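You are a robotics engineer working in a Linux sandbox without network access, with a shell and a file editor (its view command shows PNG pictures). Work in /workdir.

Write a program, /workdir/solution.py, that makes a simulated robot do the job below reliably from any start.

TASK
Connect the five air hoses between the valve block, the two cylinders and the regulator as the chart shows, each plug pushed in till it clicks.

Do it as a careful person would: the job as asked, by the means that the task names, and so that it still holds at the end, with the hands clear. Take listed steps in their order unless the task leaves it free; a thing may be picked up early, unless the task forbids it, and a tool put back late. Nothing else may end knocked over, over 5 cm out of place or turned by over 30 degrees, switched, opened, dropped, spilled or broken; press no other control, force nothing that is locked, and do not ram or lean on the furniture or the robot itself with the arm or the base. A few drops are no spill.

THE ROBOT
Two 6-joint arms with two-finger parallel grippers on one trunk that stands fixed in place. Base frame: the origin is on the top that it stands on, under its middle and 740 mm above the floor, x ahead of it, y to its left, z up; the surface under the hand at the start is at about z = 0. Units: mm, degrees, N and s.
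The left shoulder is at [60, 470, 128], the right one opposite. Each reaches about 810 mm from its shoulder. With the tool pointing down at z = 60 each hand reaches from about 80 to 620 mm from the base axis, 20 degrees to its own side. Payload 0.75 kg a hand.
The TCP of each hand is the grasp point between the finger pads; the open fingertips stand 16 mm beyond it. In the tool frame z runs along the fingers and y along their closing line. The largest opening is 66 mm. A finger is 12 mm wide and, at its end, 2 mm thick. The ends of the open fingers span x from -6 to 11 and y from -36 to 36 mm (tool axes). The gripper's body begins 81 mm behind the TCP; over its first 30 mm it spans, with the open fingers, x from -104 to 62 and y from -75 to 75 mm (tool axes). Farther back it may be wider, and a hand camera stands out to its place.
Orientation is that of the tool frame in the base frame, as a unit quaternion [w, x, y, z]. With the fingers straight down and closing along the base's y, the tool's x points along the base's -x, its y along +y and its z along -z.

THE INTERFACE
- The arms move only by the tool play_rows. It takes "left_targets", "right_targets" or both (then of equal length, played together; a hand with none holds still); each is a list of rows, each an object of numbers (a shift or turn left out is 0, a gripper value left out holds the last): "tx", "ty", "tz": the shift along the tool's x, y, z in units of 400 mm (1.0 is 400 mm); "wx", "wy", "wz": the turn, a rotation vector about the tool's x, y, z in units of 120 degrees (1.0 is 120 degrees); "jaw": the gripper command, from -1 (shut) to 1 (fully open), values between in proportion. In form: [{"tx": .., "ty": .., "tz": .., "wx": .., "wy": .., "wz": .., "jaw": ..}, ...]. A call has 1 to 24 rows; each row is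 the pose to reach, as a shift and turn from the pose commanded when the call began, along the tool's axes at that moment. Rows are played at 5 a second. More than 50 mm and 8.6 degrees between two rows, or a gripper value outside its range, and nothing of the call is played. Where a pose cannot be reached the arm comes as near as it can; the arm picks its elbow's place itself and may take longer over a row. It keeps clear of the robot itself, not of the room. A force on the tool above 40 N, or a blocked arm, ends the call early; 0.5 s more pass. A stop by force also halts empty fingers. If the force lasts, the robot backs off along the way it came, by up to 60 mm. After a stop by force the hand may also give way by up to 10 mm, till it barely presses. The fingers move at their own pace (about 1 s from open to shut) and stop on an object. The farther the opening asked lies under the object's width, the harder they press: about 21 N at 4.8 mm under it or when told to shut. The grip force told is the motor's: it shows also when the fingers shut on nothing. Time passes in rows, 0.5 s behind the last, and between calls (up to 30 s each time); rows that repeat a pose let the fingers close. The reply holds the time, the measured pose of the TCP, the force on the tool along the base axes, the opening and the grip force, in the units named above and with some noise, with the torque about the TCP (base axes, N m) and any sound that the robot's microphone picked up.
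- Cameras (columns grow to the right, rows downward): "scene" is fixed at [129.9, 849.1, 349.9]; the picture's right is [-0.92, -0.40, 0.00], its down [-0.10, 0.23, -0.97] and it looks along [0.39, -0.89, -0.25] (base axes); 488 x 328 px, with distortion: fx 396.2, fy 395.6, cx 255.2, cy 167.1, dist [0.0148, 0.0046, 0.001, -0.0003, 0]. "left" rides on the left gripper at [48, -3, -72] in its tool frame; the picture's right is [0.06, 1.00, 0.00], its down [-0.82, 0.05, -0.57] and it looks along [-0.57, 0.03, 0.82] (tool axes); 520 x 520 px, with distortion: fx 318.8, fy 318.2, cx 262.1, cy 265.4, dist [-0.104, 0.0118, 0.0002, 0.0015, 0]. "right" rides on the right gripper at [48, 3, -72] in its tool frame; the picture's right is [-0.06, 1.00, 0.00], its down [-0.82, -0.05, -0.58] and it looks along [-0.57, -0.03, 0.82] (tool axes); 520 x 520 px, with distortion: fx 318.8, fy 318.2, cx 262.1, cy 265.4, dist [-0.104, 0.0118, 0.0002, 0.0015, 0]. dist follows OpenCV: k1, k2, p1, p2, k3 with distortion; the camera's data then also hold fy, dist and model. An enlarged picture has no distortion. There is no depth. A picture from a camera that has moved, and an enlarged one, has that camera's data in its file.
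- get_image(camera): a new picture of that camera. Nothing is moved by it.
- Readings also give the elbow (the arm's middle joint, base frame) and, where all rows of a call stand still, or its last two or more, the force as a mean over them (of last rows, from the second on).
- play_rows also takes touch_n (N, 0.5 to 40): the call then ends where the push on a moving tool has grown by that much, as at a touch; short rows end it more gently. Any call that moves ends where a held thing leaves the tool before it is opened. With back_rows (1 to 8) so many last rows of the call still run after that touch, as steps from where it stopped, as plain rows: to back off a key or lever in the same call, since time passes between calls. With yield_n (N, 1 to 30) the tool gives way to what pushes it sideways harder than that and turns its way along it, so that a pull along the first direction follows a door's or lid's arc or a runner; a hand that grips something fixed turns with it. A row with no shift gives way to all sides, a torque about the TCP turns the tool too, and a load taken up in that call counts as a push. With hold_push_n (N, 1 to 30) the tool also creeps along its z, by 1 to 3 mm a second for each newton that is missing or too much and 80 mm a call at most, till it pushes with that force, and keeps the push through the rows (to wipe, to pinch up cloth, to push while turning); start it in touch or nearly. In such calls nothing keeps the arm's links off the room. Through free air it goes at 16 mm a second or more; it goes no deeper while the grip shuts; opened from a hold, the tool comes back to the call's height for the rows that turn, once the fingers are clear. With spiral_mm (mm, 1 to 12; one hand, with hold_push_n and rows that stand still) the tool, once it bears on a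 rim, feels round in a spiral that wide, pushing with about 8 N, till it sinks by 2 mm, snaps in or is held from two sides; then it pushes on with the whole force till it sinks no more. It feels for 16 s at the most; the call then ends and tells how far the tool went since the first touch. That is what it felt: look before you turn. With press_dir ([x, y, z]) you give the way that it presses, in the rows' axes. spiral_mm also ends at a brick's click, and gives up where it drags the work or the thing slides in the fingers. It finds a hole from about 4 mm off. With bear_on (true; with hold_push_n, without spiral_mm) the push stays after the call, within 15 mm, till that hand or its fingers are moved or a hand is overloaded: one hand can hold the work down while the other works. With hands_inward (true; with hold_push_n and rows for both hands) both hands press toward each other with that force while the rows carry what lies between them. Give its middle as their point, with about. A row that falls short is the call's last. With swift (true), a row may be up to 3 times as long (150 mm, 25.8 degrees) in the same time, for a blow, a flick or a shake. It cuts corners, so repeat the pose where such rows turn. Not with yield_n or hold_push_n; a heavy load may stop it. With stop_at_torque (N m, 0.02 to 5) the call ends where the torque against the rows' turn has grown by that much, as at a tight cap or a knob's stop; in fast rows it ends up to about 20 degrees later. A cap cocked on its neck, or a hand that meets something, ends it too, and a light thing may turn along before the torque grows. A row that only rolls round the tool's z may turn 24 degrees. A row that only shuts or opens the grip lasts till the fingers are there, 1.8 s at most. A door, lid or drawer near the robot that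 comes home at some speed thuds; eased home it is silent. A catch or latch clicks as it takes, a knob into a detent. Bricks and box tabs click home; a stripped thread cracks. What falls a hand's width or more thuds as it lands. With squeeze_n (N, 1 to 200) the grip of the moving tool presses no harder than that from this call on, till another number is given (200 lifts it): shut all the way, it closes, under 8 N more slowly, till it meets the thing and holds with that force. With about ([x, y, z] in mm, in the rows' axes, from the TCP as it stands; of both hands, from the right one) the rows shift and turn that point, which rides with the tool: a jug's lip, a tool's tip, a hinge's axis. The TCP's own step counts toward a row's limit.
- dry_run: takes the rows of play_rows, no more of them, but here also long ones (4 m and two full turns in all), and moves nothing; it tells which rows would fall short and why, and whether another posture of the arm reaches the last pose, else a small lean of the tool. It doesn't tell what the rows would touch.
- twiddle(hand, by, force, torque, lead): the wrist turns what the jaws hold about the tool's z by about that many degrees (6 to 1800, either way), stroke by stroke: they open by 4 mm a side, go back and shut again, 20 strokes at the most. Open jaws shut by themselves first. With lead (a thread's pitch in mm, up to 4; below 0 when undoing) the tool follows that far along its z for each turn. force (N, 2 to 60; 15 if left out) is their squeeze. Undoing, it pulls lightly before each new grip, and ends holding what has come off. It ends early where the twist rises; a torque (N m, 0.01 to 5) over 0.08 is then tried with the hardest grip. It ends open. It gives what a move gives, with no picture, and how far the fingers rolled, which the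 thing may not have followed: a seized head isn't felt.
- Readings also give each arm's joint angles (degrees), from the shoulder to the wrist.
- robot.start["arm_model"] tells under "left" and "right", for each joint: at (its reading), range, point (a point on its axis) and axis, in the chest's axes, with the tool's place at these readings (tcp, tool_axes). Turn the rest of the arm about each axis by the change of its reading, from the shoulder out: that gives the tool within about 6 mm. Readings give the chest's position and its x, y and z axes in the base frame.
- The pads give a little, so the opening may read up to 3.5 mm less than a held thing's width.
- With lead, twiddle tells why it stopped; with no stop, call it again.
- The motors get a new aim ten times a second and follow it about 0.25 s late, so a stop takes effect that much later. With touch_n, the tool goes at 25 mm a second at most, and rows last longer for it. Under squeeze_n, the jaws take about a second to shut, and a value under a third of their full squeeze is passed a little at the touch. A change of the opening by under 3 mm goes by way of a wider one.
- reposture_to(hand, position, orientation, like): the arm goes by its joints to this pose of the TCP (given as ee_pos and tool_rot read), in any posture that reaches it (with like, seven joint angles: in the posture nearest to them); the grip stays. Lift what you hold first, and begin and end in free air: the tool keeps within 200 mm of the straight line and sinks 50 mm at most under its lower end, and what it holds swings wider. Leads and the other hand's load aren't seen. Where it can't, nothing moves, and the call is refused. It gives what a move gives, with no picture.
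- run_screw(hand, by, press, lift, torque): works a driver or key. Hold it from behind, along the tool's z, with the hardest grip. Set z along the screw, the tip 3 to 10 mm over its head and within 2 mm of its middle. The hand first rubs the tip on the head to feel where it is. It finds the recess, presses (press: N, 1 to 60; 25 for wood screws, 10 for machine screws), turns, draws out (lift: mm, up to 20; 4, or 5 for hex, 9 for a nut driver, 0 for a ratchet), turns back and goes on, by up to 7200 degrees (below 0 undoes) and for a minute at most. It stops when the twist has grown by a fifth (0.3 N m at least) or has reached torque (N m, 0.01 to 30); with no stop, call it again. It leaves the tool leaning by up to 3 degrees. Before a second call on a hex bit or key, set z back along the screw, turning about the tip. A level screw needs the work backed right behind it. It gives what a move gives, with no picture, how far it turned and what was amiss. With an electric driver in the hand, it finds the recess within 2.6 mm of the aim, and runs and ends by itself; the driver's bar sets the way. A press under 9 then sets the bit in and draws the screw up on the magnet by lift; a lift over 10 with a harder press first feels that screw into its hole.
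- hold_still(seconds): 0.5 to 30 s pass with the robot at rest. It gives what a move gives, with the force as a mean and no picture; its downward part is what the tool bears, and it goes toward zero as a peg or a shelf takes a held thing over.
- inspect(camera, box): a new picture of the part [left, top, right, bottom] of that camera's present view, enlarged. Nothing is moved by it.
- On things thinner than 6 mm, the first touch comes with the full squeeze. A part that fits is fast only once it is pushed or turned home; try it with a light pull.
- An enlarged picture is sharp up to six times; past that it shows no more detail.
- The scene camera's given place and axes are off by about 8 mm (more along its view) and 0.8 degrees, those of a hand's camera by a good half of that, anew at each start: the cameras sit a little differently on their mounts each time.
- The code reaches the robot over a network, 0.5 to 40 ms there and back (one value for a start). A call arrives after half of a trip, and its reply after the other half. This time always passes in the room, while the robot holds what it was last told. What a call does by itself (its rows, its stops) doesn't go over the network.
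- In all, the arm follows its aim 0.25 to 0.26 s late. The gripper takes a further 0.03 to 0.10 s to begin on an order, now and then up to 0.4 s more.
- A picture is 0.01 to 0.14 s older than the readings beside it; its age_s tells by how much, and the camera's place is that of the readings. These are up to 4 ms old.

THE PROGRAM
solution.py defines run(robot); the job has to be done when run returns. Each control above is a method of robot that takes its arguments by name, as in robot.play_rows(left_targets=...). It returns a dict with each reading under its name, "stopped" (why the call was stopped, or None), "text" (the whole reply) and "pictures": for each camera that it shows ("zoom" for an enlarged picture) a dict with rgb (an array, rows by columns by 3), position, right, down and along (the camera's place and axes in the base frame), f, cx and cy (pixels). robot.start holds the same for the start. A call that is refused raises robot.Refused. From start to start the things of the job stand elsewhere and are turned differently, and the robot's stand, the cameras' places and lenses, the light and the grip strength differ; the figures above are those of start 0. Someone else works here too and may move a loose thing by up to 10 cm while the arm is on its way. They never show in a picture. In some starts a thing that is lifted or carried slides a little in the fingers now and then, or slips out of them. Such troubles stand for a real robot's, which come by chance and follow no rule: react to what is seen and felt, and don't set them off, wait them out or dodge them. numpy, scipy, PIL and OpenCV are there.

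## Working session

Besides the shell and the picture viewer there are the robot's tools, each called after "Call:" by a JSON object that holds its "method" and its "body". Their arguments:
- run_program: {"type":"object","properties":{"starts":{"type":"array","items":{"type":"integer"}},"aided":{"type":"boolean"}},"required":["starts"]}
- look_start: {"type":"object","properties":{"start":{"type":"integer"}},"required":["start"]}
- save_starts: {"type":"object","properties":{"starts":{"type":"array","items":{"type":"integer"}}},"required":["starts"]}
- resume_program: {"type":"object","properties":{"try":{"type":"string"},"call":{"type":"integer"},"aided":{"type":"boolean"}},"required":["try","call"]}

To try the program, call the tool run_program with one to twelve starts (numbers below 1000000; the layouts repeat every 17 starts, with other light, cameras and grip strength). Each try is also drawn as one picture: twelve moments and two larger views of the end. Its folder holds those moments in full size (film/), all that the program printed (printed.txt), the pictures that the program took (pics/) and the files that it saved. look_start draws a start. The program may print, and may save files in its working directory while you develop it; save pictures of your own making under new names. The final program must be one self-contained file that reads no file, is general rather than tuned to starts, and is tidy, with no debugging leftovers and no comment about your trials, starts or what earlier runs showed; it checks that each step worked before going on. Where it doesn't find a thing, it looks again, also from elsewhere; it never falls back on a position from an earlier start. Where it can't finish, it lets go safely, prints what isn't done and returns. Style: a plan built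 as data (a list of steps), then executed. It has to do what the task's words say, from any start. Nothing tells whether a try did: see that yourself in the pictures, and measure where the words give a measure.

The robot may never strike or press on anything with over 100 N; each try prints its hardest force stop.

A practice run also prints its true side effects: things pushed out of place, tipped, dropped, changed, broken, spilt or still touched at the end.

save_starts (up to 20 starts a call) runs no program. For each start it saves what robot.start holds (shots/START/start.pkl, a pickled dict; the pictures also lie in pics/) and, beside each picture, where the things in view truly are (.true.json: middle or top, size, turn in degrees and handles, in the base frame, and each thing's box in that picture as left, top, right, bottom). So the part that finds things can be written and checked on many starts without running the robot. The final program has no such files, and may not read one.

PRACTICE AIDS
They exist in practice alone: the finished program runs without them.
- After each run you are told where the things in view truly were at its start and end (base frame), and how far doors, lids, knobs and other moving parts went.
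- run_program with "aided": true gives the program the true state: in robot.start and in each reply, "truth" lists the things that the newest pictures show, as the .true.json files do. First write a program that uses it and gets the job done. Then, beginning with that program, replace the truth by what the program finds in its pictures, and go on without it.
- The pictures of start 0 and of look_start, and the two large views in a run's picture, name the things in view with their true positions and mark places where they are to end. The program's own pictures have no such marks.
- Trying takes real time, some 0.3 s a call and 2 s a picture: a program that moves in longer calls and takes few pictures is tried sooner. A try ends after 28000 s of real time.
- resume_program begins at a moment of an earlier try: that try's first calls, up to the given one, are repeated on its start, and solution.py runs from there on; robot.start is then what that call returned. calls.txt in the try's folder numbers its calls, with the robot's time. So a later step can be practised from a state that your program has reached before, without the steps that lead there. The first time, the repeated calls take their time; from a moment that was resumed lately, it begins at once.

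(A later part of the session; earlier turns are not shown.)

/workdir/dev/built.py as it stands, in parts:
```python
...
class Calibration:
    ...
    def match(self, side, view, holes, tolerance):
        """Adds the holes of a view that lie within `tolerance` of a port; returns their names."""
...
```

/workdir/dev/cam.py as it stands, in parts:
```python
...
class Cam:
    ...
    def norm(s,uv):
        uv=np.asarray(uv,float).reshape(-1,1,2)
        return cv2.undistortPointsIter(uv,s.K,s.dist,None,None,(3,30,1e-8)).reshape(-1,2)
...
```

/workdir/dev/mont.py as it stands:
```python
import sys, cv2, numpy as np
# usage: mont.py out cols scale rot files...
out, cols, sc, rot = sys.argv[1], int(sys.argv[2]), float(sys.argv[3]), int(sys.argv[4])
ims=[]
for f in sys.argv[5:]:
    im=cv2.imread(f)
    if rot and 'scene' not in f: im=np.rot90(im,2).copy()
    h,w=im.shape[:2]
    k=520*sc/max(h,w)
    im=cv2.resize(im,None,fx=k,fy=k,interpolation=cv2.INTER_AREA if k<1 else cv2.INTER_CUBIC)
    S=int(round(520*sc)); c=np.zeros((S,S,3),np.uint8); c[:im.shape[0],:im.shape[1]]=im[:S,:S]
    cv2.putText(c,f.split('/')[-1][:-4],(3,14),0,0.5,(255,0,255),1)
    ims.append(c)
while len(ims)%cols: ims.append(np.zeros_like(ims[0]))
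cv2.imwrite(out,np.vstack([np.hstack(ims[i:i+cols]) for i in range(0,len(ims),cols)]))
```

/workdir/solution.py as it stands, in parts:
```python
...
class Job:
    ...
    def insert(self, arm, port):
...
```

View /workdir/v/m.png

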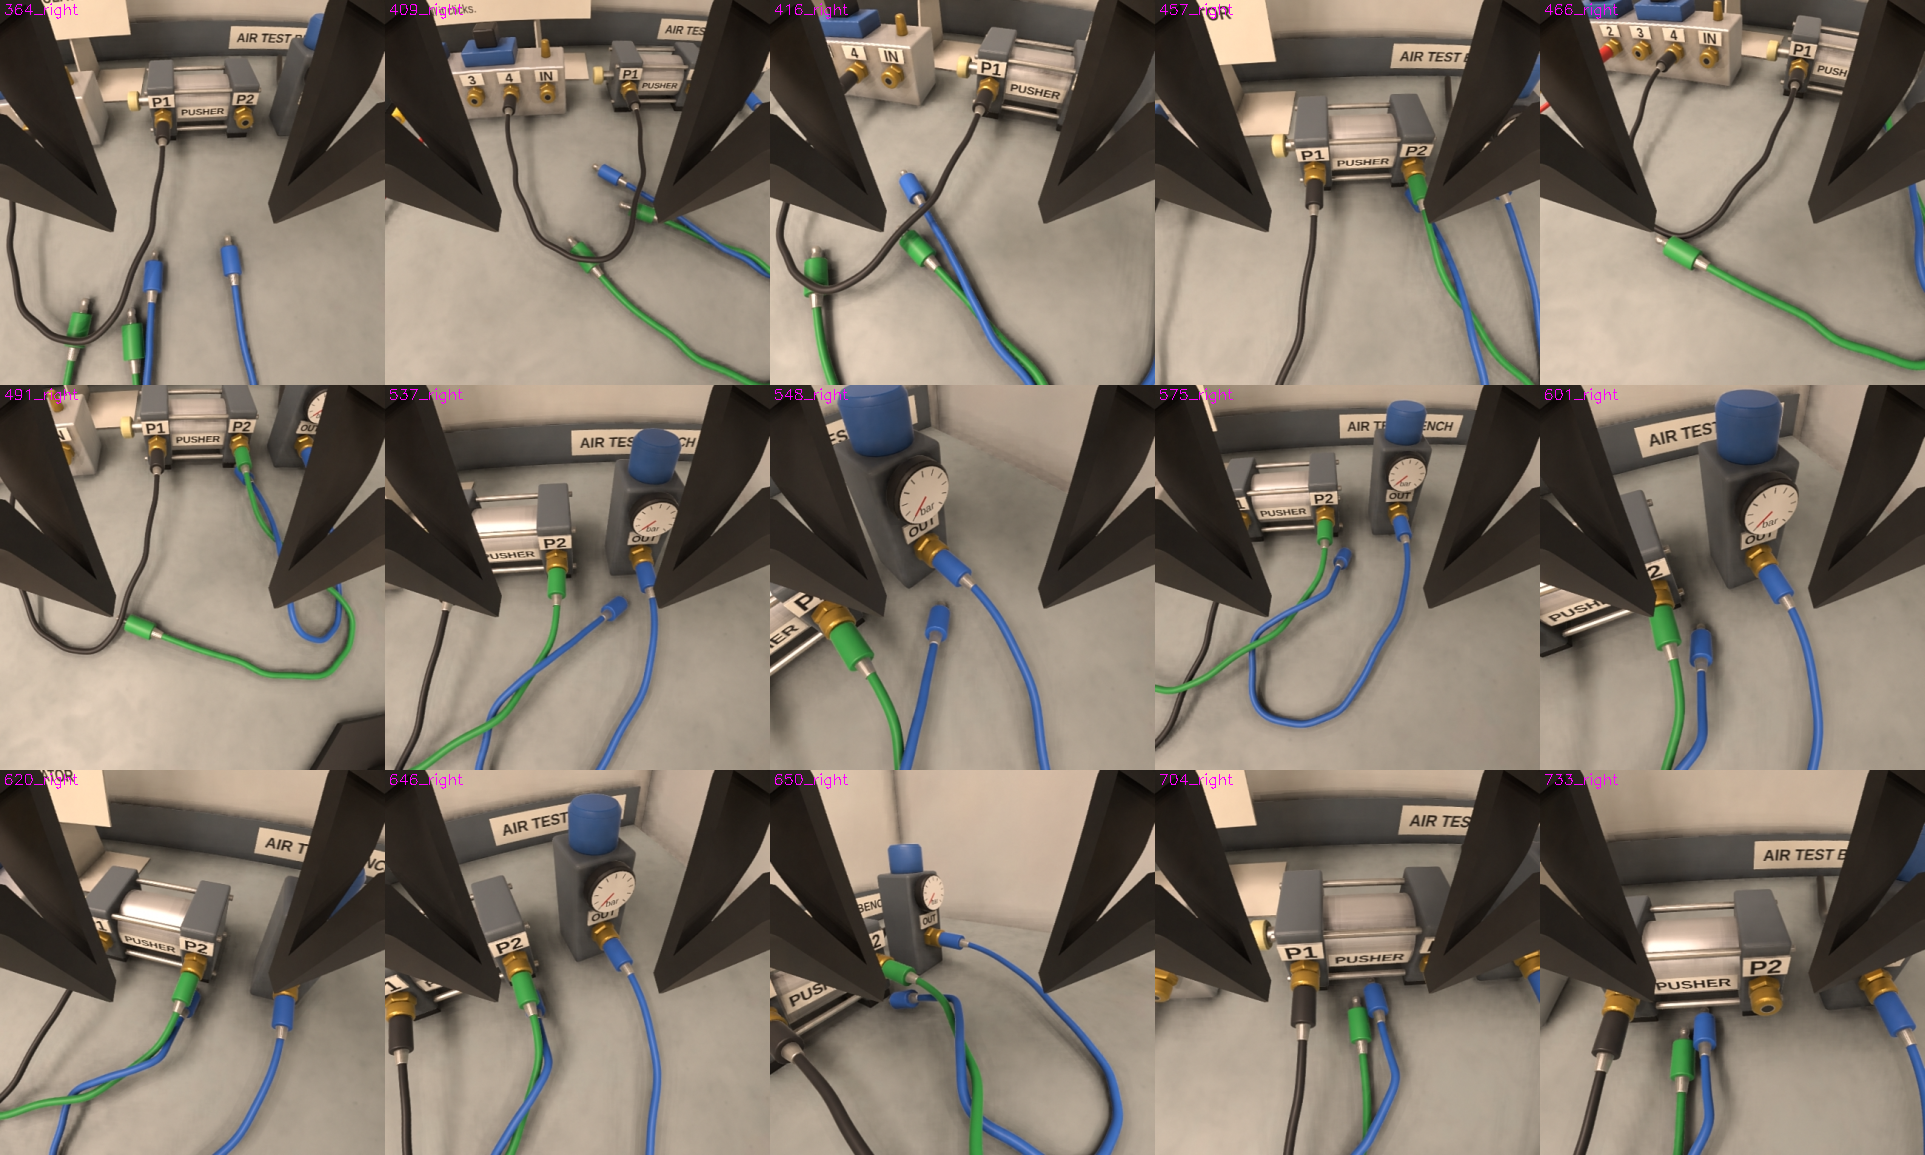

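```bash
cd /workdir; cat > /tmp/st.py <<'E'
import glob,re,os
for d in sorted(glob.glob('runs/0[123]*')):
    run,s=re.match(r'runs/(\d+)_start(\d+)',d).groups(); s=int(s)
    if int(run)<13: continue
    f=d+'/trace.txt' if os.path.exists(d+'/trace.txt') else d+'/printed.txt'
    if not os.path.exists(f): continue
    t=open(f).read()
    order=re.findall(r'clicked into port (\w+)',t)
    if not order: 
        t=open(d+'/printed.txt').read() if os.path.exists(d+'/printed.txt') else ''
        order=re.findall(r'clicked into port (\w+)',t)
    odd='OUT' in order and 'P2' in order and order.index('OUT')<order.index('P2')
    if odd or s%17 in(0,9,13,16):
        T=open(d+'/calls.txt').read().strip().split('\n')[-1].split()[1] if os.path.exists(d+'/calls.txt') else '?'
        print(s%17,run,s,' '.join(o for o in order if o not in('F1','F2','1','2')),'| setb',t.count('Setback'),'out',t.count('has come out'),'T',T)
E
python3 /tmp/st.py | sort -n -s -k1,1; ls dev/old; grep -n "LAST_PORT" -r dev/old | head -5
```

```text
0 013 0 4 P1 P2 3 OUT IN OUT | setb 1 out 0 T 888.2
0 014 0  | setb 0 out 0 T 88.7
0 018 0 P1 4 OUT IN P2 3 | setb 8 out 0 T 1194.0
0 019 17 P1 4 P2 3 OUT IN OUT | setb 0 out 0 T 1107.2
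0 020 1853 P1 4 OUT P2 3 IN | setb 0 out 0 T 1046.5
0 021 1853  | setb 0 out 0 T 1247.2
0 022 3400 P1 4 OUT P2 3 IN P1 | setb 1 out 0 T 1364.0
0 022 3417 P1 4 OUT P2 3 IN | setb 1 out 0 T 1139.8
0 022 3434 P1 4 OUT P2 3 IN P1 P2 | setb 2 out 0 T 1314.0
0 023 5100 P1 4 OUT P2 3 IN P2 | setb 4 out 1 T 1185.2
0 023 5117 P1 4 OUT P2 3 IN OUT | setb 1 out 1 T 1008.9
0 024 6800 P1 4 OUT P2 3 P2 IN | setb 5 out 1 T 1477.7
0 024 6817 P1 4 P2 3 OUT IN OUT | setb 0 out 1 T 862.8
0 024 6834 P1 4 P2 3 OUT IN | setb 0 out 0 T 779.7
0 024 6851 P1 4 P2 3 OUT IN | setb 0 out 0 T 778.6
0 024 6868 P1 4 OUT P2 3 IN | setb 1 out 0 T 851.9
0 025 6817  | setb 2 out 0 T 667.9
0 026 6817  | setb 0 out 0 T 694.2
0 027 6817  | setb 0 out 0 T 675.1
0 028 8500 P1 4 P2 3 OUT IN | setb 0 out 0 T 765.7
0 028 8517 P1 4 P2 3 OUT IN | setb 0 out 0 T 813.9
0 028 8534 P1 4 OUT P2 3 IN | setb 2 out 0 T 1163.0
0 028 8551 P1 4 P2 3 OUT IN | setb 0 out 0 T 768.6
0 030 11900 P1 4 P2 3 OUT IN | setb 0 out 0 T 785.2
0 030 11917 P1 4 OUT P2 3 IN P2 | setb 4 out 1 T 1304.9
9 013 9 4 P1 P2 3 IN OUT P1 P2 | setb 6 out 0 T 1355.2
9 014 9  | setb 0 out 0 T 87.0
9 018 9 P1 4 OUT P2 3 IN | setb 0 out 0 T 763.6
9 020 1828 P1 4 OUT P2 3 IN | setb 0 out 0 T 805.4
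9 023 5109 P1 4 OUT P2 3 IN | setb 0 out 0 T 733.2
9 029 10209 P1 4 OUT P2 3 IN | setb 0 out 0 T 698.2
13 013 13 4 P1 P2 3 | setb 1 out 0 T 607.8
13 019 13 P1 4 OUT 3 IN P2 | setb 5 out 0 T 1236.3
13 019 30 P1 4 OUT P2 3 IN P2 | setb 3 out 0 T 1256.0
13 020 1883 P1 4 OUT P2 3 IN | setb 1 out 0 T 1000.0
13 022 3413 P1 4 OUT P2 3 IN | setb 0 out 0 T 898.0
13 022 3430 P1 4 OUT P2 3 IN | setb 1 out 0 T 963.6
13 022 3447 P1 4 OUT P2 3 IN | setb 0 out 0 T 1021.7
13 023 5113 P1 4 OUT P2 3 IN | setb 0 out 0 T 834.6
13 028 8513 P1 4 OUT P2 3 IN P2 | setb 2 out 1 T 1158.7
13 030 11913 P1 4 OUT P2 3 IN P2 | setb 2 out 1 T 1000.4
13 030 11930 P1 4 OUT P2 3 IN P2 | setb 1 out 1 T 1072.3
16 019 16 P1 4 OUT P2 3 IN | setb 0 out 0 T 792.3
16 019 33 P1 4 OUT P2 3 IN | setb 0 out 0 T 788.5
16 023 5116 P1 4 OUT P2 3 IN | setb 1 out 0 T 788.2
16 024 6816 P1 4 OUT P2 3 IN | setb 0 out 0 T 694.8
16 029 10216 P1 4 OUT P2 3 IN | setb 0 out 0 T 667.4
p1_geom.py
p2_calib.py
p3_arm.py
p4_plugs.py
p5_job.py
solution_v23.py
solution_v25.py
tracer.py
v13
v15
v18
v19
v22
v23
v24
v25
dev/old/solution_v23.py:13:LAST_PORT = "IN"  # its hose has to be laid across two others
dev/old/solution_v23.py:1391:            steps += [(Job.connect, port) for port in CHART[colour] if port != LAST_PORT]
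dev/old/solution_v23.py:1392:        return steps + [(Job.connect, LAST_PORT), (Job.check, SNUG_DEPTH), (Job.clear_hands,)]
dev/old/v18/p6_job.py:111:            steps.append((Job.connect, colour, [port for port in CHART[colour] if port != LAST_PORT]))
dev/old/v18/p6_job.py:112:        return steps + [(Job.connect, colour_of(LAST_PORT), CHART[colour_of(LAST_PORT)]), (Job.check,)]
```

```bash
cd /workdir; sed -n '80,200p' dev/tracer.py | cut -c1-220; cat dev/stub.py dev/lib.py; ls runs/030_start11930/pics | head -4; for r in 023_start5113 022_start3413 022_start3430 020_start1883; do ls runs/$r/pics 2>/dev/null | head -3; done; cat runs/030_start11930/pics/$(ls runs/030_start11930/pics | grep json | head -1) | head -c 400; for r in runs/02[48]*; do echo $r $(grep -h '#cross' $r/trace.txt | head -1); done
```

```text
    p,s=_fh(view,like,guess); h=in_tool(view.tool,p); g=in_tool(view.tool,guess); R.pics[view.n]['found']=[(tuple(p),s)]; R.pics[view.n]['colour']=p.colour
    print(f'  [{R.n}] held {f1(h.p)} {np.degrees(np.arctan2(h.axis[2],-h.axis[0])):.1f} was {f1(g.p)} {np.degrees(np.arctan2(g.axis[2],-g.axis[0])):.1f} share {s:.2f} room {fp(p)}',tplug(p.colour,p.p)); return p,s
lib.find_held_plug=fh
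wrapm(Job,'press',lambda r,j,a,p,ro,o,F:print(f'    [{R.n}] press {F} depth {j.depth_in(a,p):.1f}',st(a)))
ERR=[]
wrapm(Arm,'send',lambda r,a,aims:ERR.append(f1(a.pose.p-a.target.p)))
wrapm(Arm,'creep',lambda r,a,*k:print(f'    [{R.n}] crept',*ERR,'bias',f1(np.degrees(a.bias))),lambda *a:ERR.clear())
_mv=Arm.move
def mv(a,*p,**k):
    _mv(a,*p,**k)
    if sys._getframe(1).f_code.co_name=='drag':
        v=sys._getframe(1).f_locals; print(f"  [{R.n}]drag {v['done']}/{v['count']} rise {v['rise']:.0f} lag {(a.target.p-a.pose.p)@unit(v['pose'].p-v['start'].p+1e-9):.1f}",st(a))
    if sys._getframe(1).f_code.co_name=='travel':
        e=a.pose.p-a.target.p; d=np.degrees(np.linalg.norm(to_rotvec(a.pose.R@a.target.R.T)))
        print('+' if np.linalg.norm(e)>10 or d>2.2 else ' ',f'[{R.n}]travel{a.side[0]} {f0(e)}/{d:.1f}')
Arm.move=mv
wrapm(Job,'line_up',lambda r,j,a,p:print(f'  lined up {p} roll {r} elbow {np.degrees(a.q[2]):.0f} bench',j.calibration.bench))
_init=Job.__init__
def init(s,robot):
    global JOB; _init(s,robot); JOB=s
Job.__init__=init
def run(robot):
    global R
    R=Rec2(robot); t=time.process_time()
    out=sys.stdout; sys.stdout=open('trace.txt','w')
    try: lib.run(R)
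    except Exception: traceback.print_exc(file=sys.stdout); traceback.print_exc(file=out)
    finally:
        sys.stdout.close(); sys.stdout=out; T=open('trace.txt').read()
        print(T.strip().split('\n')[-1][:200],'| setbacks',T.count('Setback'),'tugs',T.count('laid down'),'line-ups',T.count('lined up'),'pops',T.count('heard pop'))
        tab={a.side:(a.eye.table,a.eye.fingers) for a in JOB.arms if a.eye}
        pickle.dump((robot.start,{},tab),open('log.pkl','wb')); items=list(R.pics.items())
        for k in range(0,len(items),50): pickle.dump(dict(items[k:k+50]),open(f'pics{k}.pkl','wb'))
        pickle.dump(R.events,open('events.pkl','wb'))
        print('calls',R.n,'pics',len(R.pics),'time',R.last['time_s'],'cpu',round(time.process_time()-t))
import sys; sys.path.insert(0,'/workdir/dev')
from tracer import run
import glob, pickle, time, os
for _f in sorted(glob.glob('/workdir/dev/p[0-9]_*.py')):
    exec(compile(open(_f).read(), _f, 'exec'))
np.set_printoptions(suppress=True, linewidth=200, precision=2)
class Rec:
    """wraps the robot and records every call"""
    def __init__(s, robot):
        s.robot = robot; s.start = robot.start; s.Refused = robot.Refused; s.log = [('start', {}, robot.start)]; s.truth = robot.start.get('truth')
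    def __getattr__(s, name):
        def call(**kw):
            r = getattr(s.robot, name)(**kw)
            s.log.append((name, kw, r))
            if 'truth' in r: s.truth = r['truth']
            return r
        return call
    def save(s, extra=None):
        pickle.dump((s.log, extra), open('log.pkl', 'wb'))
000_left.json
000_left.png
000_right.json
000_right.png
{"position": [349.4, 466.5, 332.1], "right": [-0.0537, 0.9986, 0.0033], "down": [0.8248, 0.0424, 0.5638], "along": [0.5629, 0.033, -0.8259], "f": 318.8, "cx": 262.1, "cy": 265.4, "fy": 318.2, "dist": [-0.104, 0.0118, 0.0002, 0.0015, 0], "model": "radial", "age_s": 0.043}runs/024_start6800 #cross bla>gre@297 bla>yel@383 gre>blu@189 blu>gre@250
runs/024_start6816 #cross blu>gre@278 yel>red@311 red>yel@244
runs/024_start6817 #cross bla>gre@298 bla>yel@384 gre>blu@174
runs/024_start6834 #cross bla>yel@383 bla>gre@298 gre>blu@174
runs/024_start6851 #cross bla>yel@384 bla>gre@299 gre>blu@174
runs/024_start6868 #cross bla>gre@300 bla>yel@277 blu>gre@220
runs/028_start8500 #cross bla>yel@385 bla>gre@299 gre>blu@175
runs/028_start8502 #cross bla>yel@284
runs/028_start8505 #cross bla>gre@340
runs/028_start8507 #cross gre>bla@260 yel>red@245
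runs/028_start8510 #cross bla>yel@258 yel>bla@139
runs/028_start8513 #cross yel>bla@206 blu>gre@164
runs/028_start8514 #cross yel>bla@209 gre>yel@240 gre>blu@215
runs/028_start8517 #cross bla>yel@381 bla>gre@300 gre>blu@173
runs/028_start8534 #cross bla>gre@304 bla>yel@382 blu>gre@222
runs/028_start8551 #cross bla>gre@301 bla>yel@279 gre>blu@174
```

```bash
cd /workdir; for s in 11900 11930; do ls runs/030_start$s/pics/*.png | sed 's/.*\///; s/.png//; s/_right/r/; s/_left/l/; s/_zoom/Z/' | sort -n | awk '$1+0>40 && $1+0<70' | tr '\n' ' '; echo; done; ls runs/029_start10209/pics/*.png runs/029_start10216/pics/*.png | grep -E '/0(4|5)[0-9]_' | sed 's/.*start//' | tr '\n' ' '
```

```text
042r 044r 047r 049r 052r 054r 057r 059r 061r 065l 067l 
041r 043r 046r 048r 051r 053r 055r 058r 062l 064l 067l 
10209/pics/040_right.png 10209/pics/042_right.png 10209/pics/044_right.png 10209/pics/047_right.png 10209/pics/049_right.png 10209/pics/052_right.png 10209/pics/055_right.png 10209/pics/057_right.png 10209/pics/059_right.png 10216/pics/041_right.png 10216/pics/043_right.png 10216/pics/046_right.png 10216/pics/048_right.png 10216/pics/051_right.png 10216/pics/054_right.png 10216/pics/056_right.png 10216/pics/058_right.png 
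```

```bash
cd /workdir; python3 dev/mont.py v/m.png 3 1.2 1 runs/030_start11900/pics/054_right.png runs/030_start11900/pics/057_right.png runs/030_start11930/pics/053_right.png runs/030_start11930/pics/055_right.png runs/029_start10209/pics/055_right.png runs/029_start10216/pics/054_right.png
```

```text
(no output)
```

View /workdir/v/m.png

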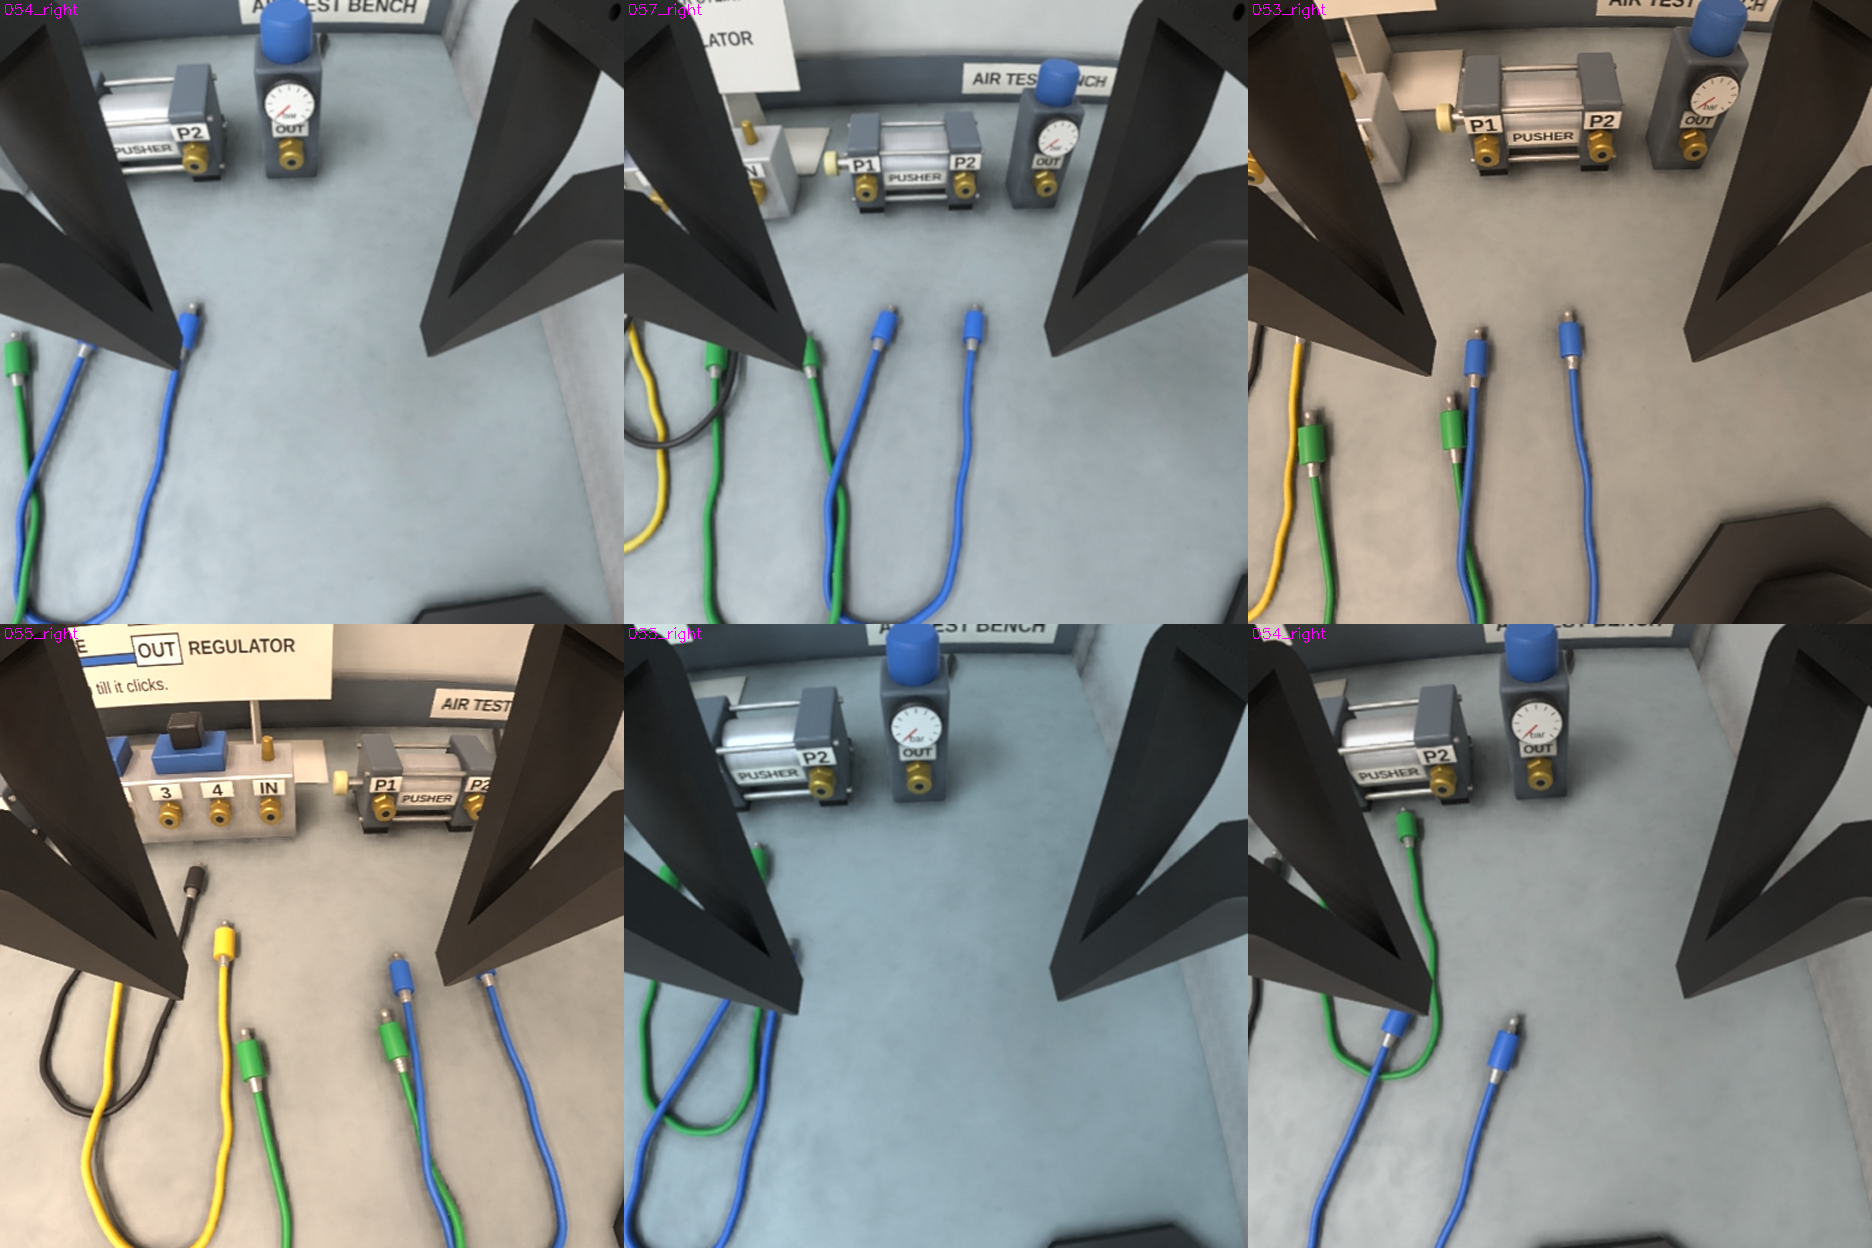

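```bash
cd /workdir; cat > dev/variant.py <<'E'
import sys,json,glob; sys.path.insert(0,'/workdir/dev')
import tracer
from tracer import *
TABLE=json.load(open('/workdir/dev/variants.json'))
def run(robot):
    pos=np.array(robot.start['pictures']['right']['position']); mode=None
    for s,m in TABLE.items():
        f=(glob.glob(f'/workdir/shots/{s}/pics/000_right.json')+glob.glob(f'/workdir/runs/*_start{s}/pics/000_right.json'))[0]
        if np.linalg.norm(np.array(json.load(open(f))['position'])-pos)<0.6: mode=m
    print('variant',mode)
    _c,_p=Job.crossings,Job.plan
    def crossings(j,c):
        r=_c(j,c)
        if mode=='b': r['blue','green']=999
        if mode=='e': r['green','blue']=999
        return r
    def plan(j):
        s=_p(j)
        if mode=='b':
            s.remove((Job.connect,'IN')); i=s.index((Job.connect,'OUT'))+1 if (Job.connect,'OUT') in s else 0; s.insert(i,(Job.connect,'IN'))
        return s
    Job.crossings,Job.plan=crossings,plan
    tracer.run(robot)
E
echo '{"11913":"b","11930":"b","8513":"b","11917":"b","8534":"b","6800":"b","10209":"b","10216":"b","13":"e","30":"e","9":"e","16":"e"}' > dev/variants.json
python3 - <<'E'
import json,glob
for s in json.load(open('/workdir/dev/variants.json')):
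    f=(glob.glob(f'/workdir/shots/{s}/pics/000_right.json')+glob.glob(f'/workdir/runs/*_start{s}/pics/000_right.json'))[0]; print(s,json.load(open(f))['position'])
E
printf "import sys; sys.path.insert(0,'/workdir/dev')\nfrom variant import run\n" > solution.py; python3 -c "import solution"
```

```text
11913 [295.0, -310.1, 374.0]
11930 [278.1, -258.7, 338.0]
8513 [298.9, -378.5, 338.7]
11917 [259.8, -172.1, 337.6]
8534 [220.9, -105.7, 365.5]
6800 [274.7, -142.8, 337.1]
10209 [286.1, -109.8, 336.6]
10216 [232.9, -214.0, 366.4]
13 [339.6, -386.0, 364.3]
30 [277.1, -351.0, 363.1]
9 [284.4, -117.7, 336.8]
16 [280.5, -257.2, 338.5]
```

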